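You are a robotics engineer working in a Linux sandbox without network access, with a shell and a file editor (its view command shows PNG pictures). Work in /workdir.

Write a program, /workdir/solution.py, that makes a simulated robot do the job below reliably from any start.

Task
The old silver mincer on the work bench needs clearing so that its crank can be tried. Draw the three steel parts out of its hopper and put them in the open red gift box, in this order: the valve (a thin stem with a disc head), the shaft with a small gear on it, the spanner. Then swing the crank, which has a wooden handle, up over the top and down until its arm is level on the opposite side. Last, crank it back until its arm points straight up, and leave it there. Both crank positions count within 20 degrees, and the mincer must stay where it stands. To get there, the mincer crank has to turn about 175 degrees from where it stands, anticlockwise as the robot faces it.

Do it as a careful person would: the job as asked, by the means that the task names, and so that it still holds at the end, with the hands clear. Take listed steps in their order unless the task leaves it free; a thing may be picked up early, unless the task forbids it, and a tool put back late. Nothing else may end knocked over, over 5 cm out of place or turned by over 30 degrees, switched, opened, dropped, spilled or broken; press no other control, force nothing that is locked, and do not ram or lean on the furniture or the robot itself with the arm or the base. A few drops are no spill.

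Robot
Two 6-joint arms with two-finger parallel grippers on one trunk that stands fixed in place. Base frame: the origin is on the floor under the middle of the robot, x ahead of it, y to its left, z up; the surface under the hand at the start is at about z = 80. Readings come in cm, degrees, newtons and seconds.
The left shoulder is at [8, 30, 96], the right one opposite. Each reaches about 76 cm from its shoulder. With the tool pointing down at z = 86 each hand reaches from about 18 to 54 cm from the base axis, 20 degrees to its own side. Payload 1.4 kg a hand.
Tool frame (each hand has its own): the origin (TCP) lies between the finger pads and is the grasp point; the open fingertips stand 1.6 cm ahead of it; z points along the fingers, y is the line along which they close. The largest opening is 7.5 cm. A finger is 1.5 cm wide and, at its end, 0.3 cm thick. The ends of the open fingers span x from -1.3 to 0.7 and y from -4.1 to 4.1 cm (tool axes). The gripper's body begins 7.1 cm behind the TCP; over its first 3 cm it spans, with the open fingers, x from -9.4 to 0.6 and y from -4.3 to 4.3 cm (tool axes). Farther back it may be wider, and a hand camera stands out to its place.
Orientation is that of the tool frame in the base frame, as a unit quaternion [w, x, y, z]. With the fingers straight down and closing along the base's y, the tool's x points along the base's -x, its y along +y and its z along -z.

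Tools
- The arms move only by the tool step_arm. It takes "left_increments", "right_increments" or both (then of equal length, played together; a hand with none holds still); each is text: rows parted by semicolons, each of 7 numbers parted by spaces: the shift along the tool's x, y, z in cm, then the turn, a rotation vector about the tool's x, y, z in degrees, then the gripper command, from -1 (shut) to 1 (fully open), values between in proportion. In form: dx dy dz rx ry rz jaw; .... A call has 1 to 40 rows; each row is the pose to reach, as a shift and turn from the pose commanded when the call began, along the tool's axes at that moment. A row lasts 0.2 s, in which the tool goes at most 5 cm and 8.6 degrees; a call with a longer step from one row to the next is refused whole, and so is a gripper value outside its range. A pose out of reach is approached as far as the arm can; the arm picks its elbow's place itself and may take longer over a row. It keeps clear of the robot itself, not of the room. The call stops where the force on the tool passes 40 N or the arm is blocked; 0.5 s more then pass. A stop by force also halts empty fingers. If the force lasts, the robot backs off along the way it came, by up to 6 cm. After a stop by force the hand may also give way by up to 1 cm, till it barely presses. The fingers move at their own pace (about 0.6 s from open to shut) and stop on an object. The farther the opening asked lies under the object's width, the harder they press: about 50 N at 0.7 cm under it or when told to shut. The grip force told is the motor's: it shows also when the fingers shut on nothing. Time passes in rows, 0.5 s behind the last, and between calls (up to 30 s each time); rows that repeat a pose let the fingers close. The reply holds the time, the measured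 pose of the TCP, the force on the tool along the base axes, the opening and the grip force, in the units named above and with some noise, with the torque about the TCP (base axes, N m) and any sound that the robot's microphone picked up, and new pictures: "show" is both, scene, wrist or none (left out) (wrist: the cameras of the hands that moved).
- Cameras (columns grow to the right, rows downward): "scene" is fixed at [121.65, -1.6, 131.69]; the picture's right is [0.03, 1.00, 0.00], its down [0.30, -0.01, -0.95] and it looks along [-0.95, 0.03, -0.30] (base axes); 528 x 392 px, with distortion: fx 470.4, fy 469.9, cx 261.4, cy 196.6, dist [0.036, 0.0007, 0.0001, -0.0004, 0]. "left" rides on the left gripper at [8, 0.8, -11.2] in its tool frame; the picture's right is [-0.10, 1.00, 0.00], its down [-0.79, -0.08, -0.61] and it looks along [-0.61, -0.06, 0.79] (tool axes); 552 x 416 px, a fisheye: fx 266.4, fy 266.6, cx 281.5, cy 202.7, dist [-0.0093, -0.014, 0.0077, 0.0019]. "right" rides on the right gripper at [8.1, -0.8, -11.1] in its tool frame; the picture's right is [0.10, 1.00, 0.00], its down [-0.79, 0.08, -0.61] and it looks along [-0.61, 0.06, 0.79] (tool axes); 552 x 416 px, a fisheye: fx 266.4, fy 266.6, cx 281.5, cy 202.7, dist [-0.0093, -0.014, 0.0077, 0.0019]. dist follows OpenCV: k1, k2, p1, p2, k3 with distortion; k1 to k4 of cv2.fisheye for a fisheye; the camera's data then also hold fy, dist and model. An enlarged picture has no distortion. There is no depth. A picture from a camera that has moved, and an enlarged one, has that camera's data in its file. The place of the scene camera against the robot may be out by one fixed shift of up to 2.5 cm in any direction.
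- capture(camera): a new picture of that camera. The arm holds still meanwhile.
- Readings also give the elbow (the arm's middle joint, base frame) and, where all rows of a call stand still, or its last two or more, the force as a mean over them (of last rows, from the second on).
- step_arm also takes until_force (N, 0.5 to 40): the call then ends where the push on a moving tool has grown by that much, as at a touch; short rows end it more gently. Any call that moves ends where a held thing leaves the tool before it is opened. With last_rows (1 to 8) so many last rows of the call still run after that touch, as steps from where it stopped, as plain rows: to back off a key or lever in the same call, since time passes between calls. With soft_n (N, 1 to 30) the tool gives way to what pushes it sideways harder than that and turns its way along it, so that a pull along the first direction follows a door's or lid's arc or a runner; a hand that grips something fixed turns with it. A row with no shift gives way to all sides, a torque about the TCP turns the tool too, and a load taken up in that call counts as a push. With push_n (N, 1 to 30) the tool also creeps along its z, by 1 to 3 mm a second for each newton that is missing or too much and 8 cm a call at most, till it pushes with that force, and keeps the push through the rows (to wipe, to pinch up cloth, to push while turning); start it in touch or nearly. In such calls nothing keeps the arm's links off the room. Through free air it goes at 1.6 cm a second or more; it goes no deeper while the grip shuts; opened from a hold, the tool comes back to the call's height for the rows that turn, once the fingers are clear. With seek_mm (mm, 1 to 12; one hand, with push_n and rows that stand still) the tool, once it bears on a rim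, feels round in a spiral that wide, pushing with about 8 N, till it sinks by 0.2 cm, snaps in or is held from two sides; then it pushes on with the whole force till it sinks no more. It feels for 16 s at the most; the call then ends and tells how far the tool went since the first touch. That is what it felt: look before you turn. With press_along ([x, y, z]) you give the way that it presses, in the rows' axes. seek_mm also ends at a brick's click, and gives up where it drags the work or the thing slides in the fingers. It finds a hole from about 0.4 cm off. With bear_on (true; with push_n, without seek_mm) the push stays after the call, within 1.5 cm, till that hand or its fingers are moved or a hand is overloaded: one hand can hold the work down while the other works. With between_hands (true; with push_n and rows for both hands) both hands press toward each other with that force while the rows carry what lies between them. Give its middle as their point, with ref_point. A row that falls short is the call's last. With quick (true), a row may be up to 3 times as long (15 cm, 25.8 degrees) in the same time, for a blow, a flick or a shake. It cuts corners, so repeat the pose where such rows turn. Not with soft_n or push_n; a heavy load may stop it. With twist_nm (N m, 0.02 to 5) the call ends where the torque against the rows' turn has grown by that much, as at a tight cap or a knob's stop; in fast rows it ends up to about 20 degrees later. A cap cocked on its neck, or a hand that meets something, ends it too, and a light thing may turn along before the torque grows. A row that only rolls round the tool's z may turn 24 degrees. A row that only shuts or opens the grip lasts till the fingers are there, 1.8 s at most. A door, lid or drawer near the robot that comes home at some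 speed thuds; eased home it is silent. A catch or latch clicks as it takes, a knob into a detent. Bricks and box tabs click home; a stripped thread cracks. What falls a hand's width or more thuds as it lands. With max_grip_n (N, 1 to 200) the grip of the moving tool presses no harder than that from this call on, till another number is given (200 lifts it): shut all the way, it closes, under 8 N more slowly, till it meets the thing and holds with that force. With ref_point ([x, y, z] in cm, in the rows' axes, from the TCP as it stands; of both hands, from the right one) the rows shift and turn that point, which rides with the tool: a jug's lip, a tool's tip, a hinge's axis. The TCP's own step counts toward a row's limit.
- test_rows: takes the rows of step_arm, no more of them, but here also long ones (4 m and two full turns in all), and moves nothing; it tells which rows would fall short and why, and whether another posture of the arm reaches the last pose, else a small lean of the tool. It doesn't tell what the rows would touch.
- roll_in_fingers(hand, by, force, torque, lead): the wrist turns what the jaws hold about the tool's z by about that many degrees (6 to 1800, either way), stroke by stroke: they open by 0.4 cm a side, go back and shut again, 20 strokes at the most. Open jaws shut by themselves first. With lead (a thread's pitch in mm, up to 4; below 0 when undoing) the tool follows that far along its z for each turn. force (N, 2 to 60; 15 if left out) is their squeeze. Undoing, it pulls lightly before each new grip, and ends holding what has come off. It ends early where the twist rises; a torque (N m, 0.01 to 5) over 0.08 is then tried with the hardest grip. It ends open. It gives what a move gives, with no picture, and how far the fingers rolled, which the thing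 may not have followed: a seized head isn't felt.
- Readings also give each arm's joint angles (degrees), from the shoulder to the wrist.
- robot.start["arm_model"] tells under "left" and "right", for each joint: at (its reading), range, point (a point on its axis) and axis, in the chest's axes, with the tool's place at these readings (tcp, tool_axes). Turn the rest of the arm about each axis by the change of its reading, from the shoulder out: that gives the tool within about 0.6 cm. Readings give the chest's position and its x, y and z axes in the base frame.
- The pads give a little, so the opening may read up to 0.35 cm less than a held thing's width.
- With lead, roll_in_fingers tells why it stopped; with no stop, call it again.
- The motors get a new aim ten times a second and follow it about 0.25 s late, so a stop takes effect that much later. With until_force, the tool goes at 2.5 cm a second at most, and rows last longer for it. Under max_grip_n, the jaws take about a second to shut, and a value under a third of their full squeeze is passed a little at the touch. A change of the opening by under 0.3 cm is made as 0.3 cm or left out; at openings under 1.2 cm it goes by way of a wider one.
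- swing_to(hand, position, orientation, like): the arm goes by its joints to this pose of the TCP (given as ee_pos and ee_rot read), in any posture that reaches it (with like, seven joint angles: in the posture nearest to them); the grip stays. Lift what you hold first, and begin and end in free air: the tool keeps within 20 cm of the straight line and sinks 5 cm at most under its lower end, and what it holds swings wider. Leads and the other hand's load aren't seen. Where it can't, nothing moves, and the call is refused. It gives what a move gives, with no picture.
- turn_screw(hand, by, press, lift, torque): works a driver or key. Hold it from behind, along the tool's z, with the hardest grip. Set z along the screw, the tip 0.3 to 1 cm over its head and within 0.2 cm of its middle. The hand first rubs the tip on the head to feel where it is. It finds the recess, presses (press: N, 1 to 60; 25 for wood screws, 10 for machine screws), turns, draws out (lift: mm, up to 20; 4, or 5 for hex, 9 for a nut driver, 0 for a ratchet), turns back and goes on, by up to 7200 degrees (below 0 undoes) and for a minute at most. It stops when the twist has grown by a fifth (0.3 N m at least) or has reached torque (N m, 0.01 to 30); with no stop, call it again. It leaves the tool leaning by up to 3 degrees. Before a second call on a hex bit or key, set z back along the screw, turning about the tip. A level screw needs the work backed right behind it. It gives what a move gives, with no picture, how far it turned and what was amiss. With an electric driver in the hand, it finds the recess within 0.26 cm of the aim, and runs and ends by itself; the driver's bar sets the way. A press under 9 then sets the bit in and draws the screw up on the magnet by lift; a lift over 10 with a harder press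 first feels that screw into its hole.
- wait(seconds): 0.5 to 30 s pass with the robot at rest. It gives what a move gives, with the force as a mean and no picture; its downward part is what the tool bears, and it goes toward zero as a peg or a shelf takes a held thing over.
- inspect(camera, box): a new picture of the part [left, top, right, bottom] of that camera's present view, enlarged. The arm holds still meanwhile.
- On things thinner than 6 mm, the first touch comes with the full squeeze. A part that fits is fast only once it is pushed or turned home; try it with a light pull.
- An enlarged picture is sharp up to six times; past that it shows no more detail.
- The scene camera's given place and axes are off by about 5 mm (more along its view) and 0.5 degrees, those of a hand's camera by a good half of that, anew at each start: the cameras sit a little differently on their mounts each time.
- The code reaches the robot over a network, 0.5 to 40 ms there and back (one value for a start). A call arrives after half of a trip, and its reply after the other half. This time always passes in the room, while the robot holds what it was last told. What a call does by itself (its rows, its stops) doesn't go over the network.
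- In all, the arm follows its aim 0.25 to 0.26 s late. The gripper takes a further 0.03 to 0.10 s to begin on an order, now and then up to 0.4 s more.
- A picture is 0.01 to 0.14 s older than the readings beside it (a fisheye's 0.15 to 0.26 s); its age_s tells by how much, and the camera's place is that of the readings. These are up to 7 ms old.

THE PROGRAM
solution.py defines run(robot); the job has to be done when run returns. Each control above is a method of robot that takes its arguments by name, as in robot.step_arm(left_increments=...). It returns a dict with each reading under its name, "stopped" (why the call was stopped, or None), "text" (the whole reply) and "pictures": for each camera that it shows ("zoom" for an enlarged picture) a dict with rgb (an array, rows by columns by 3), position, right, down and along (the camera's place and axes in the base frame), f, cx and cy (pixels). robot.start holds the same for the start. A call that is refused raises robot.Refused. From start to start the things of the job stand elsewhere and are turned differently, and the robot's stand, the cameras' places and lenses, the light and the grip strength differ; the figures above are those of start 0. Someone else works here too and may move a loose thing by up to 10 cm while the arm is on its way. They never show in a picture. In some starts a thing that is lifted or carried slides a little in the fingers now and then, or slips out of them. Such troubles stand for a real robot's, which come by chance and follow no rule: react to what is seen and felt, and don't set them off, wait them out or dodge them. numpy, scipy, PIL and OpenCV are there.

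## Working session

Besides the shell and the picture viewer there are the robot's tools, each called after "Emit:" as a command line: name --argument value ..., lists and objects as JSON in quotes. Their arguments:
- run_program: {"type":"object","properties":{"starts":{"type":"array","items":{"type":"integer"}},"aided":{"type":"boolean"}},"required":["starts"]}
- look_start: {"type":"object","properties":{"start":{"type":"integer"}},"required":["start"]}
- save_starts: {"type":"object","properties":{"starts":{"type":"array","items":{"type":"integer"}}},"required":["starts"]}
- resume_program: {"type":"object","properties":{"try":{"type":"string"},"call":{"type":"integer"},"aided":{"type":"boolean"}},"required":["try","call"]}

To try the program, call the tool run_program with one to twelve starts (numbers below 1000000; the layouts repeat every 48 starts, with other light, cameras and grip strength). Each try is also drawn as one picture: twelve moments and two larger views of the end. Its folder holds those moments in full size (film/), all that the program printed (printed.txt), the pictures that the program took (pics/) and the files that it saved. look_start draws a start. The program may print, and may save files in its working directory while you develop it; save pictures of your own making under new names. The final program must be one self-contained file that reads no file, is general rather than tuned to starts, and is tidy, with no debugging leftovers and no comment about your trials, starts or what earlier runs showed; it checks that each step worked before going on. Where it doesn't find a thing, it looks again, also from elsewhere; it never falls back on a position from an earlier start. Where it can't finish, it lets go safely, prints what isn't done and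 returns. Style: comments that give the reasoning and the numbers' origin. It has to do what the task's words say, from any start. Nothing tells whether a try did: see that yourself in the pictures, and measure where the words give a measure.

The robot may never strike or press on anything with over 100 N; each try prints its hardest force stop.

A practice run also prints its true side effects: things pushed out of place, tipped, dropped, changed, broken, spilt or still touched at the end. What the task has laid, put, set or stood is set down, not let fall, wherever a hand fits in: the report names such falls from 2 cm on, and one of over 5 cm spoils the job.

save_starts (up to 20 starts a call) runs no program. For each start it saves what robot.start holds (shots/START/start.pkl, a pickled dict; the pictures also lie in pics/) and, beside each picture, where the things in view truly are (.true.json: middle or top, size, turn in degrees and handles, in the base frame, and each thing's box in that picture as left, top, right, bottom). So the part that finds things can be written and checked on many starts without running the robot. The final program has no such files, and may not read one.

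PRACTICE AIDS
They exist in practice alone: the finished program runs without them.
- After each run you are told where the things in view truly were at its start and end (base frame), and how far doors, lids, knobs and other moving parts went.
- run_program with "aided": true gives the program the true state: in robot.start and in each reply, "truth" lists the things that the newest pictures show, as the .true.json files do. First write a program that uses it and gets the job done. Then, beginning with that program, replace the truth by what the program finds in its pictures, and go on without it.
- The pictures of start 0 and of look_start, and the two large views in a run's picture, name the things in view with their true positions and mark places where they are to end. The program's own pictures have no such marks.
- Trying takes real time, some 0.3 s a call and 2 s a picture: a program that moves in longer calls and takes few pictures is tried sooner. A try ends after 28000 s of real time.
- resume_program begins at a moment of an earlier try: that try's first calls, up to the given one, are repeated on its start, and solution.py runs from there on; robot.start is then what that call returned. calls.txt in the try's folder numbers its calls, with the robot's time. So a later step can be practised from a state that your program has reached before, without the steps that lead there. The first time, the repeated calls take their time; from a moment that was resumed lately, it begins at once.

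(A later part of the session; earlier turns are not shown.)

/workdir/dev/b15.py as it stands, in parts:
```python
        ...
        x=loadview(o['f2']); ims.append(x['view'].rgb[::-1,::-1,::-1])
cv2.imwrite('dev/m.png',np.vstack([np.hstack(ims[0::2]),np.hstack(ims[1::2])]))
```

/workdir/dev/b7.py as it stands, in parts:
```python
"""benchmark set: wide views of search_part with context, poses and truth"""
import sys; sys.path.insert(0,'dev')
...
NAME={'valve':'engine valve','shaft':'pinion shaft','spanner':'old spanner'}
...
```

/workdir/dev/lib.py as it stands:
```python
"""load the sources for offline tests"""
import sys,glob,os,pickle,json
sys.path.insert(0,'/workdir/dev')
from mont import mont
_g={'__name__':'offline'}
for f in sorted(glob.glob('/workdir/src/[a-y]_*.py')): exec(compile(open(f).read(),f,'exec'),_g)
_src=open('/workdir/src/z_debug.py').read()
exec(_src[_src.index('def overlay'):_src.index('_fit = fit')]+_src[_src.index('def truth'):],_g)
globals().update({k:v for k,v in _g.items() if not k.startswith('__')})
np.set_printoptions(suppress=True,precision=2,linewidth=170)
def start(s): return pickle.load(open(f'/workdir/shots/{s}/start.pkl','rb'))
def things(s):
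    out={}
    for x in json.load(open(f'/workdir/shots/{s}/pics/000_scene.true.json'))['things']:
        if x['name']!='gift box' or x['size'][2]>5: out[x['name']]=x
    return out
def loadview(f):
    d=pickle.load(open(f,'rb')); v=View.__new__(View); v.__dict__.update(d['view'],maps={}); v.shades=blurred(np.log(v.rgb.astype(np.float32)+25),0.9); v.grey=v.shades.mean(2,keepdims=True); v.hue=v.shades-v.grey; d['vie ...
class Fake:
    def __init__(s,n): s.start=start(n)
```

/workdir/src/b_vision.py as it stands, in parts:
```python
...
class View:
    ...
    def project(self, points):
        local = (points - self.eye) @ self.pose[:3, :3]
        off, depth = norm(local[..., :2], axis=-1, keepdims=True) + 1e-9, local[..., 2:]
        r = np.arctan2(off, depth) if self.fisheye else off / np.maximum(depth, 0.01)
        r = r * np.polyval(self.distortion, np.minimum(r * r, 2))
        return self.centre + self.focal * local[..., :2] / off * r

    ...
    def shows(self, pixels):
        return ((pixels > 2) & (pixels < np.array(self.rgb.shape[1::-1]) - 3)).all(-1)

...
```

Emit:
run_program --starts '[32,33,35,37,38,42,43,45]' --aided true

```text
start 32: the program ran to its end; ended at 803 s after 471 calls; force stops 0; side effects: engine valve was dropped, not set down; spanner was dropped, not set down; picture: runs/043_start32/film.png
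truly, at the start (base frame, cm): engine valve middle [63.3, 5.3, 97.8], turned 65.0 degrees; gift box middle [51.0, -39.0, 84.8], turned -120.0 degrees; pinion shaft middle [59.8, 1.8, 98.0], turned 65.0 degrees; old spanner middle [62.0, 5.2, 97.5], turned 65.0 degrees; mincer crank middle [52.6, -6.6, 91.9], turned to -56.8 degrees (shut 0.0, open 360.0); strap drawer middle [55.7, -30.0, 66.9], slid to 0.0 (shut 0.0, open 32.0); tag drawer middle [55.7, 20.5, 66.9], slid to 0.0 (shut 0.0, open 32.0); ribbon bracelet middle [67.5, 29.0, 81.1], turned -90.0 degrees; leather key fob middle [70.0, -25.9, 80.3], turned -90.0 degrees; brown fob key ring middle [70.0, -21.8, 80.3], turned to -0.1 degrees (shut -120.0, open 120.0); mincer ornament middle [65.8, 4.9, 87.8], turned 90.0 degrees; corded bracelet middle [70.0, -44.0, 80.8], turned -90.0 degrees; sponge middle [70.0, 45.0, 81.6]; care card middle [68.5, -12.2, 80.1], turned -90.0 degrees; mincer ring nut middle [67.3, 5.1, 90.7], turned to 0.0 degrees (shut 0.0, open 120.0); leather key fob middle [76.5, -25.9, 80.3], turned -90.0 degrees
truly, at the end (base frame, cm): engine valve middle [50.8, -37.5, 81.4], turned -76.0 degrees; gift box middle [51.0, -39.0, 84.8], turned -120.0 degrees; pinion shaft middle [50.6, -40.6, 81.5], turned 80.0 degrees; old spanner middle [53.7, 2.7, 80.9], turned 91.0 degrees; mincer crank middle [52.6, -6.6, 91.7], turned to -57.5 degrees (shut 0.0, open 360.0); ribbon bracelet middle [67.5, 29.0, 81.1], turned -90.0 degrees; mincer ornament middle [65.8, 4.9, 87.8], turned 90.0 degrees; mincer ring nut middle [67.3, 5.1, 90.7], turned to 0.0 degrees (shut 0.0, open 120.0); corded bracelet middle [70.0, -44.0, 80.8], turned -90.0 degrees; sponge middle [70.0, 45.0, 81.6];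 leather key fob middle [70.0, -25.9, 80.3], turned -90.0 degrees; leather strap middle [66.5, -65.0, 80.2], turned -92.0 degrees; tag drawer middle [55.7, 20.5, 66.9], slid to 0.0 (shut 0.0, open 32.0); brown fob key ring middle [70.0, -21.8, 80.3], turned to -0.1 degrees (shut -120.0, open 120.0)
truly, parts that move: mincer crank turns from 0 (shut) to 360 (open) degrees: -56.8 at the start, -57.5 to -56.8 on the way, -57.5 at the end; strap drawer slides from 0 (shut) to 320 (open) mm: 0 at the start, 0 to 0 on the way, 0 at the end; tag drawer slides from 0 (shut) to 320 (open) mm: 0 at the start, 0 to 0 on the way, 0 at the end; brown fob key ring turns from -120 (shut) to 120 (open) degrees: -0.1 at the start, -0.1 to -0.1 on the way, -0.1 at the end; mincer ring nut turns from 0 (shut) to 120 (open) degrees: 0 at the start, 0 to 0 on the way, 0 at the end; teal fob key ring turns from -120 (shut) to 120 (open) degrees: -0.1 at the start, -0.1 to -0.1 on the way, -0.1 at the end; brown fob rivet slides from 0 (shut) to 3 (open) mm: 0 at the start, 0 to 0 on the way, 0 at the end; teal fob rivet slides from 0 (shut) to 3 (open) mm: 0 at the start, 0 to 0 on the way, 0 at the end
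Trouble: the part has slipped out of the right hand
Trouble: the part has slipped out of the left hand
Trouble: the part has slipped out of the right hand
Trouble: the spanner isn't found
SKIPPED spanner
Done: the three parts are in the gift box, and the crank has been over and stands upright.

start 33: the program ran to its end; ended at 565 s after 340 calls; force stops 0; side effects: spanner was dropped, not set down; picture: runs/043_start33/film.png
truly, at the start (base frame, cm): engine valve middle [68.3, 5.3, 97.8], turned 65.0 degrees; gift box middle [51.0, -22.3, 84.8], turned -139.0 degrees; pinion shaft middle [64.8, 1.8, 98.0], turned 65.0 degrees; old spanner middle [67.0, 5.2, 97.5], turned 65.0 degrees; mincer crank middle [57.6, -6.6, 91.9], turned to -56.8 degrees (shut 0.0, open 360.0); strap drawer middle [60.7, -30.0, 66.9], slid to 0.0 (shut 0.0, open 32.0); tag drawer middle [60.7, 20.5, 66.9], slid to 0.0 (shut 0.0, open 32.0); ribbon bracelet middle [72.5, 29.0, 81.1], turned -90.0 degrees; leather key fob middle [75.0, -25.9, 80.3], turned -90.0 degrees; mincer ornament middle [70.8, 4.9, 87.8], turned 90.0 degrees; corded bracelet middle [75.0, -44.0, 80.8], turned -90.0 degrees; care card middle [73.5, -12.2, 80.1], turned -90.0 degrees; sponge middle [75.0, 45.0, 81.6]; mincer ring nut middle [72.3, 5.1, 90.7], turned to 0.0 degrees (shut 0.0, open 120.0); leather key fob middle [81.5, -25.9, 80.3], turned -90.0 degrees; ribbon bracelet middle [82.5, -35.0, 81.2], turned -90.0 degrees
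truly, at the end (base frame, cm): engine valve middle [51.7, -22.7, 81.4], turned -57.0 degrees; gift box middle [51.0, -22.3, 84.8], turned -139.0 degrees; pinion shaft middle [53.0, -25.1, 81.5], turned 105.0 degrees; old spanner middle [53.8, -20.9, 80.6], turned -104.0 degrees; mincer crank middle [57.6, -6.6, 91.7], turned to -57.4 degrees (shut 0.0, open 360.0); ribbon bracelet middle [72.5, 29.0, 81.1], turned -90.0 degrees; mincer ornament middle [70.8, 4.9, 87.8], turned 90.0 degrees; corded bracelet middle [75.0, -44.0, 80.8], turned -90.0 degrees; mincer ring nut middle [72.3, 5.1, 90.7], turned to 0.0 degrees (shut 0.0, open 120.0); sponge middle [75.0, 45.0, 81.6]; leather key fob middle [75.0, -25.9, 80.3], turned -90.0 degrees; leather strap middle [71.5, -65.0, 80.2], turned -92.0 degrees; brown fob key ring middle [75.0, -21.8, 80.3], turned to -0.1 degrees (shut -120.0, open 120.0); ribbon bracelet middle [82.5, -35.0, 81.2], turned -90.0 degrees; tag drawer middle [60.7, 20.5, 66.9], slid to 0.0 (shut 0.0, open 32.0); strap drawer middle [60.7, -30.0, 66.9], slid to 0.0 (shut 0.0, open 32.0)
truly, parts that move: mincer crank turns from 0 (shut) to 360 (open) degrees: -56.8 at the start, -57.4 to -56.8 on the way, -57.4 at the end; strap drawer slides from 0 (shut) to 320 (open) mm: 0 at the start, 0 to 0 on the way, 0 at the end; tag drawer slides from 0 (shut) to 320 (open) mm: 0 at the start, 0 to 0 on the way, 0 at the end; mincer ring nut turns from 0 (shut) to 120 (open) degrees: 0 at the start, 0 to 0 on the way, 0 at the end; brown fob rivet slides from 0 (shut) to 3 (open) mm: 0 at the start, 0 to 0 on the way, 0 at the end; brown fob key ring turns from -120 (shut) to 120 (open) degrees: -0.1 at the start, -0.1 to -0.1 on the way, -0.1 at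 the end; teal fob key ring turns from -120 (shut) to 120 (open) degrees: -0.1 at the start, -0.1 to -0.1 on the way, -0.1 at the end; teal fob rivet slides from 0 (shut) to 3 (open) mm: 0 at the start, 0 to 0 on the way, 0 at the end
Trouble: the part has slipped out of the left hand
Trouble: the part has slipped out of the left hand
Trouble: the part has slipped out of the right hand
Done: the three parts are in the gift box, and the crank has been over and stands upright.

start 35: the program ran to its end; ended at 540 s after 368 calls; force stops 0; side effects: pinion shaft was dropped, not set down; spanner was dropped, not set down; picture: runs/043_start35/film.png
truly, at the start (base frame, cm): engine valve middle [73.3, 10.3, 97.8], turned 65.0 degrees; gift box middle [50.4, -23.1, 84.8], turned -93.0 degrees; pinion shaft middle [69.8, 6.8, 98.0], turned 65.0 degrees; old spanner middle [72.0, 10.2, 97.5], turned 65.0 degrees; mincer crank middle [62.6, -1.6, 91.9], turned to -56.8 degrees (shut 0.0, open 360.0); tag drawer middle [65.7, 25.5, 66.9], slid to 0.0 (shut 0.0, open 32.0); strap drawer middle [65.7, -25.0, 66.9], slid to 0.0 (shut 0.0, open 32.0); mincer ornament middle [75.8, 9.9, 87.8], turned 90.0 degrees; ribbon bracelet middle [77.5, 34.0, 81.1], turned -90.0 degrees; corded bracelet middle [80.0, -39.0, 80.8], turned -90.0 degrees; leather key fob middle [80.0, -20.9, 80.3], turned -90.0 degrees; mincer ring nut middle [77.3, 10.1, 90.7], turned to 0.0 degrees (shut 0.0, open 120.0)
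truly, at the end (base frame, cm): engine valve middle [51.2, -21.8, 81.4], turned -81.0 degrees; gift box middle [50.4, -23.1, 84.8], turned -93.0 degrees; pinion shaft middle [50.6, -24.7, 82.0], turned 81.0 degrees; old spanner middle [50.6, -19.7, 80.9], turned -84.0 degrees; mincer crank middle [62.6, -1.6, 91.8], turned to -57.3 degrees (shut 0.0, open 360.0); mincer ornament middle [75.8, 9.9, 87.8], turned 90.0 degrees; mincer ring nut middle [77.3, 10.1, 90.7], turned to 0.0 degrees (shut 0.0, open 120.0); ribbon bracelet middle [77.5, 34.0, 81.1], turned -90.0 degrees
truly, parts that move: mincer crank turns from 0 (shut) to 360 (open) degrees: -56.8 at the start, -57.3 to -56.8 on the way, -57.3 at the end; tag drawer slides from 0 (shut) to 320 (open) mm: 0 at the start, 0 to 0 on the way, 0 at the end; strap drawer slides from 0 (shut) to 320 (open) mm: 0 at the start, 0 to 0 on the way, 0 at the end; mincer ring nut turns from 0 (shut) to 120 (open) degrees: 0 at the start, 0 to 0 on the way, 0 at the end; brown fob key ring turns from -120 (shut) to 120 (open) degrees: -0.1 at the start, -0.1 to -0.1 on the way, -0.1 at the end; brown fob rivet slides from 0 (shut) to 3 (open) mm: 0 at the start, 0 to 0 on the way, 0 at the end; teal fob rivet slides from 0 (shut) to 3 (open) mm: 0 at the start, 0 to 0 on the way, 0 at the end; teal fob key ring turns from -120 (shut) to 120 (open) degrees: -0.1 at the start, -0.1 to -0.1 on the way, -0.1 at the end
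Trouble: the part has slipped out of the left hand
Trouble: the part has slipped out of the right hand
Trouble: the part has slipped out of the right hand
Trouble: the spanner may have slid in the fingers
Done: the three parts are in the gift box, and the crank has been over and stands upright.

start 37: the program ran to its end; ended at 360 s after 238 calls; force stops 0; side effects: engine valve was dropped, not set down; spanner was dropped, not set down; picture: runs/043_start37/film.png
truly, at the start (base frame, cm): engine valve middle [68.3, 5.3, 97.8], turned 65.0 degrees; gift box middle [55.9, -28.2, 84.8], turned -122.0 degrees; pinion shaft middle [64.8, 1.8, 98.0], turned 65.0 degrees; old spanner middle [67.0, 5.2, 97.5], turned 65.0 degrees; mincer crank middle [57.6, -6.6, 91.9], turned to -56.8 degrees (shut 0.0, open 360.0); strap drawer middle [60.7, -30.0, 66.9], slid to 0.0 (shut 0.0, open 32.0); tag drawer middle [60.7, 20.5, 66.9], slid to 0.0 (shut 0.0, open 32.0); ribbon bracelet middle [72.5, 29.0, 81.1], turned -90.0 degrees; leather key fob middle [75.0, -25.9, 80.3], turned -90.0 degrees; mincer ornament middle [70.8, 4.9, 87.8], turned 90.0 degrees; corded bracelet middle [75.0, -44.0, 80.8], turned -90.0 degrees; sponge middle [75.0, 45.0, 81.6]; care card middle [73.5, -12.2, 80.1], turned -90.0 degrees; mincer ring nut middle [72.3, 5.1, 90.7], turned to 0.0 degrees (shut 0.0, open 120.0); leather key fob middle [81.5, -25.9, 80.3], turned -90.0 degrees; ribbon bracelet middle [82.5, -35.0, 81.2], turned -90.0 degrees
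truly, at the end (base frame, cm): engine valve middle [63.5, -7.0, 81.0], turned 141.0 degrees; gift box middle [56.1, -28.2, 84.8], turned -123.0 degrees; pinion shaft middle [56.8, -27.5, 81.6], turned 92.0 degrees; old spanner middle [59.5, 8.5, 80.9], turned 54.0 degrees; mincer crank middle [57.6, -6.6, 91.7], turned to -57.4 degrees (shut 0.0, open 360.0); ribbon bracelet middle [72.5, 29.0, 81.1], turned -90.0 degrees; mincer ornament middle [70.8, 4.9, 87.8], turned 90.0 degrees; mincer ring nut middle [72.3, 5.1, 90.7], turned to 0.0 degrees (shut 0.0, open 120.0); sponge middle [75.0, 45.0, 81.6]; tag drawer middle [60.7, 20.5, 66.9], slid to 0.0 (shut 0.0, open 32.0); box lid middle [84.2, 26.0, 83.2], turned -86.0 degrees; leather key fob middle [75.0, -25.9, 80.3], turned -90.0 degrees
truly, parts that move: mincer crank turns from 0 (shut) to 360 (open) degrees: -56.8 at the start, -57.4 to -56.8 on the way, -57.4 at the end; strap drawer slides from 0 (shut) to 320 (open) mm: 0 at the start, 0 to 0 on the way, 0 at the end; tag drawer slides from 0 (shut) to 320 (open) mm: 0 at the start, 0 to 0 on the way, 0 at the end; mincer ring nut turns from 0 (shut) to 120 (open) degrees: 0 at the start, 0 to 0 on the way, 0 at the end; brown fob rivet slides from 0 (shut) to 3 (open) mm: 0 at the start, 0 to 0 on the way, 0 at the end; brown fob key ring turns from -120 (shut) to 120 (open) degrees: -0.1 at the start, -0.1 to -0.1 on the way, -0.1 at the end; teal fob key ring turns from -120 (shut) to 120 (open) degrees: -0.1 at the start, -0.1 to -0.1 on the way, -0.1 at the end; teal fob rivet slides from 0 (shut) to 3 (open) mm: 0 at the start, 0 to 0 on the way, 0 at the end
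Trouble: the part has slipped out of the right hand
Trouble: the valve lies where no hand can take it
SKIPPED valve
Trouble: the part has slipped out of the left hand
Trouble: the part has slipped out of the left hand
Trouble: the spanner lies where no hand can take it
SKIPPED spanner
Done: the three parts are in the gift box, and the crank has been over and stands upright.

start 38: the program ran to its end; ended at 411 s after 278 calls; force stops 0; side effects: none; picture: runs/043_start38/film.png
truly, at the start (base frame, cm): engine valve middle [68.3, 0.3, 97.8], turned 65.0 degrees; gift box middle [53.5, -40.7, 84.8], turned 74.0 degrees; pinion shaft middle [64.8, -3.2, 98.0], turned 65.0 degrees; old spanner middle [67.0, 0.2, 97.5], turned 65.0 degrees; mincer crank middle [57.6, -11.6, 91.9], turned to -56.8 degrees (shut 0.0, open 360.0); strap drawer middle [60.7, -35.0, 66.9], slid to 0.0 (shut 0.0, open 32.0); tag drawer middle [60.7, 15.5, 66.9], slid to 0.0 (shut 0.0, open 32.0); ribbon bracelet middle [72.5, 24.0, 81.1], turned -90.0 degrees; leather key fob middle [75.0, -30.9, 80.3], turned -90.0 degrees; care card middle [73.5, -17.2, 80.1], turned -90.0 degrees; sponge middle [75.0, 40.0, 81.6]; corded bracelet middle [75.0, -49.0, 80.8], turned -90.0 degrees; mincer ornament middle [70.8, -0.1, 87.8], turned 90.0 degrees; leather key fob middle [81.5, -30.9, 80.3], turned -90.0 degrees; mincer ring nut middle [72.3, 0.1, 90.7], turned to 0.0 degrees (shut 0.0, open 120.0); ribbon bracelet middle [82.5, -40.0, 81.2], turned -90.0 degrees
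truly, at the end (base frame, cm): engine valve middle [54.3, -38.9, 81.4], turned 51.0 degrees; gift box middle [53.5, -40.7, 84.8], turned 74.0 degrees; pinion shaft middle [53.7, -41.2, 81.9], turned -112.0 degrees; old spanner middle [52.4, -43.9, 80.6], turned -113.0 degrees; mincer crank middle [57.6, -11.6, 91.8], turned to -57.4 degrees (shut 0.0, open 360.0); mincer ornament middle [70.8, -0.1, 87.8], turned 90.0 degrees; mincer ring nut middle [72.3, 0.1, 90.7], turned to 0.0 degrees (shut 0.0, open 120.0); corded bracelet middle [75.0, -49.0, 80.8], turned -90.0 degrees; leather key fob middle [75.0, -30.9, 80.3], turned -90.0 degrees; strap drawer middle [60.7, -35.0, 66.9], slid to 0.0 (shut 0.0, open 32.0); ribbon bracelet middle [72.5, 24.0, 81.1], turned -90.0 degrees
truly, parts that move: mincer crank turns from 0 (shut) to 360 (open) degrees: -56.8 at the start, -57.4 to -56.8 on the way, -57.4 at the end; strap drawer slides from 0 (shut) to 320 (open) mm: 0 at the start, 0 to 0 on the way, 0 at the end; tag drawer slides from 0 (shut) to 320 (open) mm: 0 at the start, 0 to 0 on the way, 0 at the end; mincer ring nut turns from 0 (shut) to 120 (open) degrees: 0 at the start, 0 to 0 on the way, 0 at the end; brown fob key ring turns from -120 (shut) to 120 (open) degrees: -0.1 at the start, -0.1 to -0.1 on the way, -0.1 at the end; brown fob rivet slides from 0 (shut) to 3 (open) mm: 0 at the start, 0 to 0 on the way, 0 at the end; press ram slides from 0 (shut) to 30 (open) mm: 0 at the start, 0 to 0 on the way, 0 at the end; teal fob rivet slides from 0 (shut) to 3 (open) mm: 0 at the start, 0 to 0 on the way, 0 at the end
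Trouble: the part has slipped out of the left hand
Trouble: the part has slipped out of the left hand
Trouble: the part has slipped out of the left hand
Done: the three parts are in the gift box, and the crank has been over and stands upright.

start 42: the program ran to its end; ended at 928 s after 483 calls; force stops 0; side effects: pinion shaft on the floor; spanner was dropped, not set down; engine valve was dropped, not set down; picture: runs/043_start42/film.png
truly, at the start (base frame, cm): engine valve middle [63.3, 10.3, 97.8], turned 65.0 degrees; gift box middle [51.4, -16.2, 84.8], turned 4.0 degrees; pinion shaft middle [59.8, 6.8, 98.0], turned 65.0 degrees; old spanner middle [62.0, 10.2, 97.5], turned 65.0 degrees; mincer crank middle [52.6, -1.6, 91.9], turned to -56.8 degrees (shut 0.0, open 360.0); strap drawer middle [55.7, -25.0, 66.9], slid to 0.0 (shut 0.0, open 32.0); tag drawer middle [55.7, 25.5, 66.9], slid to 0.0 (shut 0.0, open 32.0); ribbon bracelet middle [67.5, 34.0, 81.1], turned -90.0 degrees; mincer ornament middle [65.8, 9.9, 87.8], turned 90.0 degrees; leather key fob middle [70.0, -20.9, 80.3], turned -90.0 degrees; brown fob key ring middle [70.0, -16.8, 80.3], turned to -0.1 degrees (shut -120.0, open 120.0); mincer ring nut middle [67.3, 10.1, 90.7], turned to 0.0 degrees (shut 0.0, open 120.0); sponge middle [70.0, 50.0, 81.6]; care card middle [68.5, -7.2, 80.1], turned -90.0 degrees; ribbon bracelet middle [77.5, -30.0, 81.2], turned -90.0 degrees; leather key fob middle [76.5, -20.9, 80.3], turned -90.0 degrees
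truly, at the end (base frame, cm): engine valve middle [53.3, -19.8, 81.4], turned 49.0 degrees; gift box middle [51.8, -16.3, 84.8], turned 5.0 degrees; old spanner middle [52.7, -11.9, 80.6], turned -73.0 degrees; mincer crank middle [52.6, -1.6, 91.4], turned to -59.2 degrees (shut 0.0, open 360.0); mincer ornament middle [65.8, 9.9, 87.8], turned 90.0 degrees; mincer ring nut middle [67.3, 10.1, 90.7], turned to 0.0 degrees (shut 0.0, open 120.0); ribbon bracelet middle [67.5, 34.0, 81.1], turned -90.0 degrees; corded bracelet middle [70.0, -39.0, 80.8], turned -90.0 degrees; leather strap middle [66.5, -60.0, 80.2], turned -92.0 degrees; tag drawer middle [55.7, 25.5, 66.9], slid to 0.0 (shut 0.0, open 32.0); sponge middle [70.0, 50.0, 81.6]; leather strap middle [72.0, -58.0, 80.2], turned -90.0 degrees; box lid middle [79.2, 31.0, 83.2], turned -86.0 degrees; leather key fob middle [70.0, -20.9, 80.3], turned -90.0 degrees
truly, parts that move: mincer crank turns from 0 (shut) to 360 (open) degrees: -56.8 at the start, -59.2 to -56.8 on the way, -59.2 at the end; strap drawer slides from 0 (shut) to 320 (open) mm: 0 at the start, 0 to 0 on the way, 0 at the end; tag drawer slides from 0 (shut) to 320 (open) mm: 0 at the start, 0 to 0 on the way, 0 at the end; brown fob key ring turns from -120 (shut) to 120 (open) degrees: -0.1 at the start, -0.1 to -0.1 on the way, -0.1 at the end; mincer ring nut turns from 0 (shut) to 120 (open) degrees: 0 at the start, 0 to 0 on the way, 0 at the end; brown fob rivet slides from 0 (shut) to 3 (open) mm: 0 at the start, 0 to 0 on the way, 0 at the end; teal fob rivet slides from 0 (shut) to 3 (open) mm: 0 at the start, 0 to 0 on the way, 0 at the end; teal fob key ring turns from -120 (shut) to 120 (open) degrees: -0.1 at the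 start, -0.1 to -0.1 on the way, -0.1 at the end
Trouble: the part has slipped out of the right hand
Trouble: the part has slipped out of the left hand
Trouble: the shaft isn't found
SKIPPED shaft
Trouble: the part has slipped out of the right hand
Done: the three parts are in the gift box, and the crank has been over and stands upright.

start 43: the program ran to its end; ended at 1284 s after 705 calls; force stops 0; side effects: spanner on the floor; picture: runs/043_start43/film.png
truly, at the start (base frame, cm): engine valve middle [63.3, 0.3, 97.8], turned 65.0 degrees; gift box middle [56.0, -43.3, 84.8], turned -14.0 degrees; pinion shaft middle [59.8, -3.2, 98.0], turned 65.0 degrees; old spanner middle [62.0, 0.2, 97.5], turned 65.0 degrees; mincer crank middle [52.6, -11.6, 91.9], turned to -56.8 degrees (shut 0.0, open 360.0); strap drawer middle [55.7, -35.0, 66.9], slid to 0.0 (shut 0.0, open 32.0); ribbon bracelet middle [67.5, 24.0, 81.1], turned -90.0 degrees; tag drawer middle [55.7, 15.5, 66.9], slid to 0.0 (shut 0.0, open 32.0); leather key fob middle [70.0, -30.9, 80.3], turned -90.0 degrees; brown fob key ring middle [70.0, -26.8, 80.3], turned to -0.1 degrees (shut -120.0, open 120.0); care card middle [68.5, -17.2, 80.1], turned -90.0 degrees; sponge middle [70.0, 40.0, 81.6]; corded bracelet middle [70.0, -49.0, 80.8], turned -90.0 degrees; mincer ornament middle [65.8, -0.1, 87.8], turned 90.0 degrees; leather key fob middle [76.5, -30.9, 80.3], turned -90.0 degrees; ribbon bracelet middle [77.5, -40.0, 81.2], turned -90.0 degrees
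truly, at the end (base frame, cm): gift box middle [56.0, -43.3, 84.8], turned -14.0 degrees; pinion shaft middle [55.6, -44.0, 81.6], turned 51.0 degrees; old spanner middle [46.9, -34.5, 0.9], turned 2.0 degrees; mincer crank middle [52.6, -11.6, 91.8], turned to -57.4 degrees (shut 0.0, open 360.0); ribbon bracelet middle [67.5, 24.0, 81.1], turned -90.0 degrees; corded bracelet middle [70.0, -49.0, 80.8], turned -90.0 degrees; sponge middle [70.0, 40.0, 81.6]; brown fob rivet middle [70.0, -29.5, 81.0], slid to 0.0 (shut 0.0, open 0.3); leather key fob middle [70.0, -30.9, 80.3], turned -90.0 degrees; mincer ornament middle [65.8, -0.1, 87.8], turned 90.0 degrees; strap drawer middle [55.7, -35.0, 66.9], slid to 0.0 (shut 0.0, open 32.0); mincer ring nut middle [67.3, 0.1, 90.7], turned to 0.0 degrees (shut 0.0, open 120.0); ribbon bracelet middle [77.5, -40.0, 81.2], turned -90.0 degrees
truly, parts that move: mincer crank turns from 0 (shut) to 360 (open) degrees: -56.8 at the start, -57.4 to -56.8 on the way, -57.4 at the end; strap drawer slides from 0 (shut) to 320 (open) mm: 0 at the start, 0 to 0 on the way, 0 at the end; tag drawer slides from 0 (shut) to 320 (open) mm: 0 at the start, 0 to 0 on the way, 0 at the end; brown fob key ring turns from -120 (shut) to 120 (open) degrees: -0.1 at the start, -0.1 to -0.1 on the way, -0.1 at the end; mincer ring nut turns from 0 (shut) to 120 (open) degrees: 0 at the start, 0 to 0 on the way, 0 at the end; brown fob rivet slides from 0 (shut) to 3 (open) mm: 0 at the start, 0 to 0 on the way, 0 at the end; teal fob key ring turns from -120 (shut) to 120 (open) degrees: -0.1 at the start, -0.1 to -0.1 on the way, -0.1 at the end; teal fob rivet slides from 0 (shut) to 3 (open) mm: 0 at the start, 0 to 0 on the way, 0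 at the end
Trouble: the part has slipped out of the right hand
Trouble: the valve isn't found
SKIPPED valve
Trouble: the part has slipped out of the left hand
Trouble: the part has slipped out of the right hand
Trouble: the spanner isn't where it was in the hopper
Trouble: the spanner isn't found
SKIPPED spanner
Done: the three parts are in the gift box, and the crank has been over and stands upright.

start 45: the program ran to its end; ended at 737 s after 421 calls; force stops 0; side effects: spanner was dropped, not set down; picture: runs/043_start45/film.png
truly, at the start (base frame, cm): engine valve middle [73.3, 0.3, 97.8], turned 65.0 degrees; gift box middle [62.5, -39.8, 84.8], turned 115.0 degrees; pinion shaft middle [69.8, -3.2, 98.0], turned 65.0 degrees; old spanner middle [72.0, 0.2, 97.5], turned 65.0 degrees; mincer crank middle [62.6, -11.6, 91.9], turned to -56.8 degrees (shut 0.0, open 360.0); strap drawer middle [65.7, -35.0, 66.9], slid to 0.0 (shut 0.0, open 32.0); tag drawer middle [65.7, 15.5, 66.9], slid to 0.0 (shut 0.0, open 32.0); ribbon bracelet middle [77.5, 24.0, 81.1], turned -90.0 degrees; leather key fob middle [80.0, -30.9, 80.3], turned -90.0 degrees; brown fob key ring middle [80.0, -26.8, 80.3], turned to -0.1 degrees (shut -120.0, open 120.0); care card middle [78.5, -17.2, 80.1], turned -90.0 degrees; sponge middle [80.0, 40.0, 81.6]; mincer ornament middle [75.8, -0.1, 87.8], turned 90.0 degrees
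truly, at the end (base frame, cm): engine valve middle [77.8, 23.3, 83.2], turned -49.0 degrees; gift box middle [62.6, -39.8, 84.8], turned 114.0 degrees; pinion shaft middle [62.6, -40.1, 81.6], turned 85.0 degrees; old spanner middle [62.6, -36.2, 80.6], turned 94.0 degrees; mincer crank middle [62.6, -11.6, 91.8], turned to -57.3 degrees (shut 0.0, open 360.0); ribbon bracelet middle [77.5, 24.1, 81.1], turned -90.0 degrees; corded bracelet middle [80.0, -49.0, 80.8], turned -90.0 degrees; sponge middle [80.0, 40.0, 81.6]; leather key fob middle [80.0, -30.9, 80.3], turned -90.0 degrees; mincer ornament middle [75.8, -0.1, 87.8], turned 90.0 degrees; brown fob key ring middle [80.0, -26.8, 80.3], turned to -0.1 degrees (shut -120.0, open 120.0); mincer ring nut middle [77.3, 0.1, 90.7], turned to 0.0 degrees (shut 0.0, open 120.0); strap drawer middle [65.7, -35.0, 66.9], slid to 0.0 (shut 0.0, open 32.0); ribbon bracelet middle [87.5, -40.0, 81.2], turned -90.0 degrees; leather key fob middle [86.5, -30.9, 80.3], turned -90.0 degrees; box lid middle [89.2, 21.0, 83.2], turned -86.0 degrees
truly, parts that move: mincer crank turns from 0 (shut) to 360 (open) degrees: -56.8 at the start, -57.3 to -56.8 on the way, -57.3 at the end; strap drawer slides from 0 (shut) to 320 (open) mm: 0 at the start, 0 to 0 on the way, 0 at the end; tag drawer slides from 0 (shut) to 320 (open) mm: 0 at the start, 0 to 0 on the way, 0 at the end; brown fob key ring turns from -120 (shut) to 120 (open) degrees: -0.1 at the start, -0.1 to -0.1 on the way, -0.1 at the end; mincer ring nut turns from 0 (shut) to 120 (open) degrees: 0 at the start, 0 to 0 on the way, 0 at the end; brown fob rivet slides from 0 (shut) to 3 (open) mm: 0 at the start, 0 to 0 on the way, 0 at the end; teal fob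 key ring turns from -120 (shut) to 120 (open) degrees: -0.1 at the start, -0.1 to -0.1 on the way, -0.1 at the end; teal fob rivet slides from 0 (shut) to 3 (open) mm: 0 at the start, 0 to 0 on the way, 0 at the end
Trouble: the part has slipped out of the left hand
Trouble: the valve lies where no hand can take it
SKIPPED valve
Trouble: the part has slipped out of the right hand
Trouble: the shaft may have slid in the fingers
Trouble: the part has slipped out of the right hand
Trouble: the spanner lies where no hand can take it
SKIPPED spanner
Done: the three parts are in the gift box, and the crank has been over and stands upright.
```

```bash
cd /workdir; for r in runs/043_*; do echo "== $r"; grep -E "^(FAULT|TROUBLE in (find_part|pick_up|draw|set_down)|NOTE find_part|NOTE set_down|STOP|> (pick_up|set_down))" $r/log.txt | cut -c1-150; done
```

```text
== runs/043_start32
FAULT drop valve right row 29 at [ 45.34 -28.49 105.67]
STOP the part has slipped out of the right hand [ 45.63 -28.52 105.87]
NOTE find_part ('valve at [ 35.51 -29.74  80.9 ] axis [0.97 0.08 0.23]', 'bench')
> pick_up valve
FAULT drop shaft left row 2 at [ 59.53   0.48 103.52]
STOP the part has slipped out of the left hand [ 59.23  -0.31 107.69]
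TROUBLE in draw Trouble('the part has slipped out of the left hand')
NOTE find_part ('shaft at [58.6   0.27 97.8 ] axis [-0.17 -0.35  0.92]', 'seated')
> set_down left
NOTE set_down shaft at [43.67  1.19 81.45] axis [0.34 0.93 0.14]
NOTE find_part ('shaft at [43.91  0.61 81.03] axis [ 0.34  0.94 -0.  ]', 'bench')
> pick_up shaft
FAULT drop spanner right row 19 at [ 47.35  -6.49 107.06]
STOP the part has slipped out of the right hand [ 46.98  -6.73 106.61]
TROUBLE in find_part Trouble("the spanner isn't found")
TROUBLE in find_part Trouble("the spanner isn't found")
FAULT skipped spanner the spanner isn't found
== runs/043_start33
FAULT drop valve left row 14 at [ 60.69   8.62 108.85]
STOP the part has slipped out of the left hand [ 61.27  10.5  113.28]
NOTE find_part ('valve at [59.62  5.61 80.94] axis [-0.46 -0.88  0.15]', 'bench')
> pick_up valve
FAULT drop shaft left row 3 at [ 64.62  -0.45 103.79]
STOP the part has slipped out of the left hand [ 64.36  -1.29 107.67]
TROUBLE in draw Trouble('the part has slipped out of the left hand')
NOTE find_part ('shaft at [65.05 -0.79 96.82] axis [ 0.   -0.54  0.84]', 'seated')
> set_down left
NOTE set_down shaft at [48.47  4.78 81.14] axis [0.36 0.92 0.14]
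NOTE find_part ('shaft at [48.68  4.23 81.04] axis [0.27 0.96 0.01]', 'bench')
> pick_up shaft
FAULT drop spanner right row 30 at [ 46.59 -18.31 105.56]
STOP the part has slipped out of the right hand [ 45.88 -17.87 105.34]
NOTE find_part ('spanner at [ 66.26  -0.95 100.48] axis [-0.33  0.38  0.86]', 'laid')
== runs/043_start35
FAULT drop valve left row 3 at [ 74.28  13.24 104.62]
STOP the part has slipped out of the left hand [ 74.92  15.38 109.32]
TROUBLE in draw Trouble('the part has slipped out of the left hand')
NOTE find_part ('valve at [50.   27.61 81.02] axis [-0.95  0.26  0.15]', 'bench')
> pick_up valve
> set_down left
NOTE set_down valve at [52.88  1.94 81.48] axis [-0.82 -0.56  0.14]
NOTE find_part ('valve at [52.58  2.16 80.97] axis [-0.82 -0.55  0.14]', 'bench')
> pick_up valve
FAULT drop shaft right row 24 at [ 53.3   -1.2  106.06]
STOP the part has slipped out of the right hand [ 53.4   -1.29 106.31]
NOTE find_part ('shaft at [52.08 -1.19 81.13] axis [-0.96 -0.29  0.05]', 'bench')
> pick_up shaft
FAULT drop spanner right row 16 at [ 55.98   4.42 107.33]
STOP the part has slipped out of the right hand [ 55.64   4.1  106.76]
NOTE find_part ('spanner at [62.39 12.87 80.19] axis [ 0.82  0.58 -0.01]', 'bench')
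> pick_up spanner
> set_down right
NOTE set_down spanner at [53.04  2.2  80.48] axis [ 0.82  0.57 -0.01]
NOTE find_part ('spanner at [52.19  2.25 80.2 ] axis [0.82 0.57 0.01]', 'bench')
> pick_up spanner
== runs/043_start37
FAULT drop valve right row 29 at [ 49.41 -21.61 105.65]
STOP the part has slipped out of the right hand [ 49.36 -21.5  105.61]
NOTE find_part ('valve at [63.92 -6.82 80.96] axis [0.6  0.79 0.13]', 'bench')
> pick_up valve
TROUBLE in pick_up Trouble('the valve lies where no hand can take it')
NOTE find_part ('valve at [63.95 -6.73 80.96] axis [0.6  0.79 0.13]', 'bench')
> pick_up valve
TROUBLE in pick_up Trouble('the valve lies where no hand can take it')
FAULT skipped valve the valve lies where no hand can take it
FAULT drop shaft left row 1 at [ 65.07   0.51 103.52]
STOP the part has slipped out of the left hand [ 64.53  -0.15 107.64]
TROUBLE in draw Trouble('the part has slipped out of the left hand')
NOTE find_part ('shaft at [65.19  0.46 97.05] axis [ 0.02 -0.52  0.85]', 'seated')
> set_down left
NOTE set_down shaft at [49.05  5.02 81.16] axis [0.76 0.63 0.14]
NOTE find_part ('shaft at [49.24  5.3  81.12] axis [0.76 0.65 0.01]', 'bench')
> pick_up shaft
FAULT drop spanner left row 13 at [ 56.31   4.94 108.  ]
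STOP the part has slipped out of the left hand [ 57.01   5.85 110.95]
NOTE find_part ('spanner at [60.42  9.05 80.17] axis [0.62 0.78 0.03]', 'bench')
> pick_up spanner
TROUBLE in pick_up Trouble('the spanner lies where no hand can take it')
NOTE find_part ('spanner at [60.41  9.19 80.16] axis [0.63 0.78 0.02]', 'bench')
> pick_up spanner
TROUBLE in pick_up Trouble('the spanner lies where no hand can take it')
FAULT skipped spanner the spanner lies where no hand can take it
== runs/043_start38
FAULT drop valve left row 12 at [ 63.39   7.69 108.51]
STOP the part has slipped out of the left hand [ 63.71   9.81 113.02]
TROUBLE in draw Trouble('the part has slipped out of the left hand')
NOTE find_part ('valve at [62.65  7.64 80.92] axis [-0.66 -0.74  0.13]', 'bench')
> pick_up valve
FAULT drop shaft left row 11 at [ 58.73  -3.38 108.14]
STOP the part has slipped out of the left hand [ 58.45  -4.14 111.94]
TROUBLE in draw Trouble('the part has slipped out of the left hand')
NOTE find_part ('shaft at [52.5  -1.76 81.11] axis [-0.87  0.5   0.  ]', 'bench')
> pick_up shaft
FAULT drop spanner left row 10 at [ 60.33   4.97 107.73]
STOP the part has slipped out of the left hand [ 60.59   5.49 111.19]
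TROUBLE in draw Trouble('the part has slipped out of the left hand')
NOTE find_part ('spanner at [66.71  8.48 80.16] axis [ 0.84 -0.55  0.01]', 'bench')
> pick_up spanner
> set_down left
NOTE set_down spanner at [48.1   7.75 80.49] axis [0.74 0.67 0.01]
NOTE find_part ('spanner at [48.22  7.84 80.22] axis [ 0.77  0.64 -0.01]', 'bench')
> pick_up spanner
== runs/043_start42
FAULT drop valve right row 35 at [ 43.22 -17.3  105.51]
STOP the part has slipped out of the right hand [ 43.31 -17.32 105.64]
NOTE find_part ('valve at [ 52.65 -20.    81.91] axis [-0.94  0.31  0.15]', 'laid')
FAULT drop shaft left row 11 at [ 52.25   6.55 107.42]
STOP the part has slipped out of the left hand [ 52.01   5.75 111.23]
TROUBLE in draw Trouble('the part has slipped out of the left hand')
TROUBLE in find_part Trouble("the shaft isn't found")
TROUBLE in find_part Trouble("the shaft isn't found")
FAULT skipped shaft the shaft isn't found
FAULT drop spanner right row 26 at [ 44.26 -12.13 105.6 ]
STOP the part has slipped out of the right hand [ 43.86 -12.26 105.45]
NOTE find_part ('spanner at [ 44.34 -12.15 105.67] axis [0.93 0.24 0.27]', 'laid')
== runs/043_start43
FAULT drop valve right row 21 at [ 47.79  -9.05 106.29]
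STOP the part has slipped out of the right hand [ 47.91  -8.89 106.31]
TROUBLE in find_part Trouble("the valve isn't found")
TROUBLE in find_part Trouble("the valve isn't found")
FAULT skipped valve the valve isn't found
FAULT drop shaft left row 2 at [ 59.58  -5.1  103.26]
STOP the part has slipped out of the left hand [ 59.25  -5.84 107.56]
TROUBLE in draw Trouble('the part has slipped out of the left hand')
NOTE find_part ('shaft at [60.81 -5.47 97.4 ] axis [ 0.21 -0.49  0.85]', 'seated')
> set_down left
NOTE set_down shaft at [43.63 -4.82 81.28] axis [0.44 0.89 0.13]
NOTE find_part ('shaft at [43.92 -4.9  81.14] axis [ 0.43  0.9  -0.01]', 'bench')
> pick_up shaft
FAULT drop spanner right row 26 at [ 48.77 -35.3  105.13]
STOP the part has slipped out of the right hand [ 48.08 -35.18 104.88]
NOTE find_part ('spanner at [57.36  1.88 98.55] axis [-0.95 -0.1   0.29]', 'seated')
TROUBLE in draw Trouble("the spanner isn't where it was in the hopper")
TROUBLE in find_part Trouble("the spanner isn't found")
TROUBLE in find_part Trouble("the spanner isn't found")
FAULT skipped spanner the spanner isn't found
== runs/043_start45
FAULT drop valve left row 6 at [ 75.03   3.96 105.35]
STOP the part has slipped out of the left hand [ 75.53   6.05 109.48]
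TROUBLE in draw Trouble('the part has slipped out of the left hand')
NOTE find_part ('valve at [79.92 22.64 81.01] axis [-0.55 -0.83  0.1 ]', 'bench')
> pick_up valve
TROUBLE in pick_up Trouble('the valve lies where no hand can take it')
NOTE find_part ('valve at [80.13 22.69 81.01] axis [-0.55 -0.83  0.1 ]', 'bench')
> pick_up valve
TROUBLE in pick_up Trouble('the valve lies where no hand can take it')
FAULT skipped valve the valve lies where no hand can take it
FAULT drop shaft right row 22 at [ 56.84  -9.43 106.5 ]
STOP the part has slipped out of the right hand [ 56.86  -9.42 106.47]
NOTE find_part ('shaft at [56.86 -8.33 81.1 ] axis [-0.89 -0.45  0.  ]', 'bench')
> pick_up shaft
FAULT drop spanner right row 27 at [ 55.77 -38.68 105.38]
STOP the part has slipped out of the right hand [ 54.94 -39.   104.97]
NOTE find_part ('spanner at [79.85 22.33 80.22] axis [ 0.46  0.89 -0.01]', 'bench')
> pick_up spanner
TROUBLE in pick_up Trouble('the spanner lies where no hand can take it')
TROUBLE in find_part Trouble("the spanner isn't found")
FAULT skipped spanner the spanner isn't found
```

```bash
cd /workdir; ls runs/041_start9609 | grep -v -E '^(f|v|m)[0-9]+\.' ; grep -rl "side effects" runs --include=*.txt --include=*.json | head; cat > dev/b16.py <<'EOF'
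import sys; sys.path.insert(0,'dev')
from b7 import *
def views(run,part,lo=0):
    out=[]
    for f in sorted(glob.glob('runs/%s/v*.pkl'%run)):
        x=loadview(f)
        if x['who']!='search_part' or x['job']['part']!=part: continue
        t=x['truth'].get(NAME[part])
        if t is None: continue
        v=x['view']; c=np.array(t['centre']); px=v.project(c[None])
        if v.shows(px)[0]: out.append((f,x,c,px[0],t))
    return out
ims=[]
for run,part in (('043_start32','spanner'),('043_start43','valve'),('043_start37','spanner'),('043_start37','valve')):
    vs=views(run,part); print(run,part,len(vs),vs and vs[0][4])
    row=[]
    for f,x,c,px,t in vs[:6]:
        v=x['view']; r=int(9*v.focal[0]/norm(c-v.eye)); im=v.rgb[...,::-1]; pad=cv2.copyMakeBorder(np.ascontiguousarray(im),r,r,r,r,0)
        crop=cv2.resize(pad[int(px[1]):int(px[1])+2*r,int(px[0]):int(px[0])+2*r],(280,280),interpolation=cv2.INTER_CUBIC)[::-1,::-1].copy()
        cv2.putText(crop,f[9:-4],(3,14),0,.5,(255,255,0),1); row.append(crop)
    while len(row)<6: row.append(np.zeros((280,280,3),np.uint8))
    ims.append(np.hstack(row))
cv2.imwrite('dev/m.png',np.vstack(ims))
EOF
python dev/b16.py
```

```text
calls.txt
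film
film.png
log.txt
pics
printed.txt
solution.py
043_start32 spanner 32 {'name': 'old spanner', 'centre': [53.7, 2.7, 80.9], 'size': [2.4, 0.4, 9.8], 'yaw': 91.0, 'tilt': 85, 'foot_top_z': [79.3, 82.5]}
043_start43 valve 0 []
043_start37 spanner 4 {'name': 'old spanner', 'centre': [59.5, 8.5, 80.9], 'size': [2.4, 0.4, 9.8], 'yaw': 54.0, 'tilt': 85, 'foot_top_z': [79.3, 82.6]}
043_start37 valve 6 {'name': 'engine valve', 'centre': [63.5, -7.0, 81.0], 'size': [3.5, 3.5, 10.8], 'yaw': 141.0, 'tilt': 82, 'foot_top_z': [78.4, 83.7]}
```

View /workdir/dev/m.png

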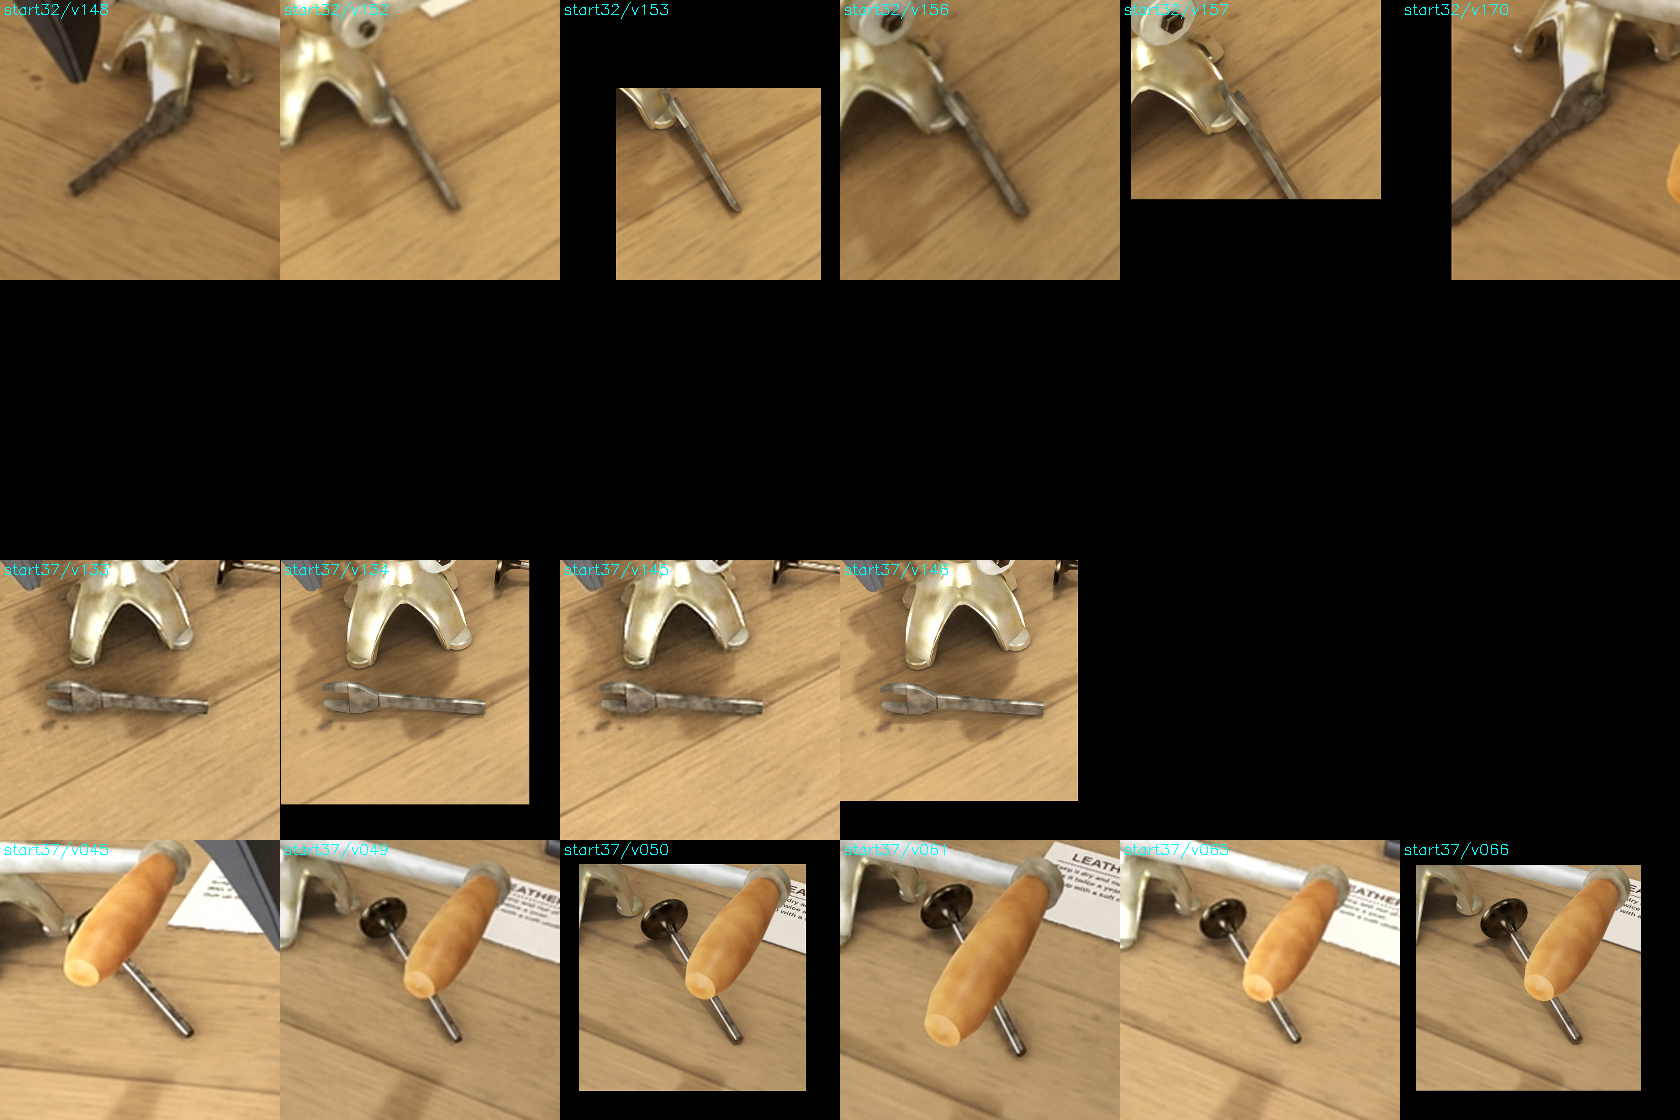

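```bash
cd /workdir; for r in runs/043_*; do echo "== $r"; awk '/^> search_/{c=$2} /^DIST/{ if($3>=0.09) printf "%s:%s#%s ", substr(c,8,3),$3,$2 } /^NOTE find_part/{printf "=>%s ", $NF}' $r/log.txt | cut -c1-900; echo; done
```

```text
== runs/043_start32
ben:0.27#48 =>'bench') flo:0.21#65 hop:0.17#83 =>'seated') ben:0.16#97 =>'bench') flo:0.22#115 flo:0.17#116 hop:0.09#166 hop:0.12#167 flo:0.09#192 ben:0.09#204 hop:0.09#256 hop:0.22#260 hop:0.09#261 ben:0.09#329 ben:0.14#348 

== runs/043_start33
ben:0.24#30 =>'bench') hop:0.17#68 =>'seated') ben:0.17#82 =>'bench') hop:0.11#169 hop:0.12#170 hop:0.09#177 ben:0.09#197 ben:0.10#198 =>'laid') 

== runs/043_start35
ben:0.39#54 =>'bench') ben:0.28#62 =>'bench') ben:0.14#115 ben:0.14#116 =>'bench') flo:0.09#133 ben:0.30#168 =>'bench') ben:0.33#176 =>'bench') 

== runs/043_start37
ben:0.28#51 =>'bench') ben:0.30#67 =>'bench') hop:0.21#85 =>'seated') ben:0.22#99 ben:0.15#100 =>'bench') ben:0.19#135 =>'bench') ben:0.17#147 =>'bench') 

== runs/043_start38
ben:0.24#30 =>'bench') ben:0.21#74 ben:0.12#75 =>'bench') hop:0.12#114 hop:0.10#115 ben:0.25#126 =>'bench') ben:0.26#134 =>'bench') 

== runs/043_start42
flo:0.27#75 =>'laid') hop:0.09#206 ben:0.09#384 =>'laid') 

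== runs/043_start43
hop:0.12#59 hop:0.15#257 =>'seated') ben:0.14#271 ben:0.20#272 =>'bench') hop:0.18#362 hop:0.17#363 hop:0.15#370 =>'seated') hop:0.15#392 hop:0.16#393 hop:0.10#400 hop:0.16#500 hop:0.16#501 

== runs/043_start45
ben:0.25#54 =>'bench') ben:0.25#66 =>'bench') ben:0.12#101 ben:0.22#102 =>'bench') flo:0.12#172 ben:0.09#189 ben:0.11#240 =>'bench') hop:0.12#272 ben:0.09#298 
```

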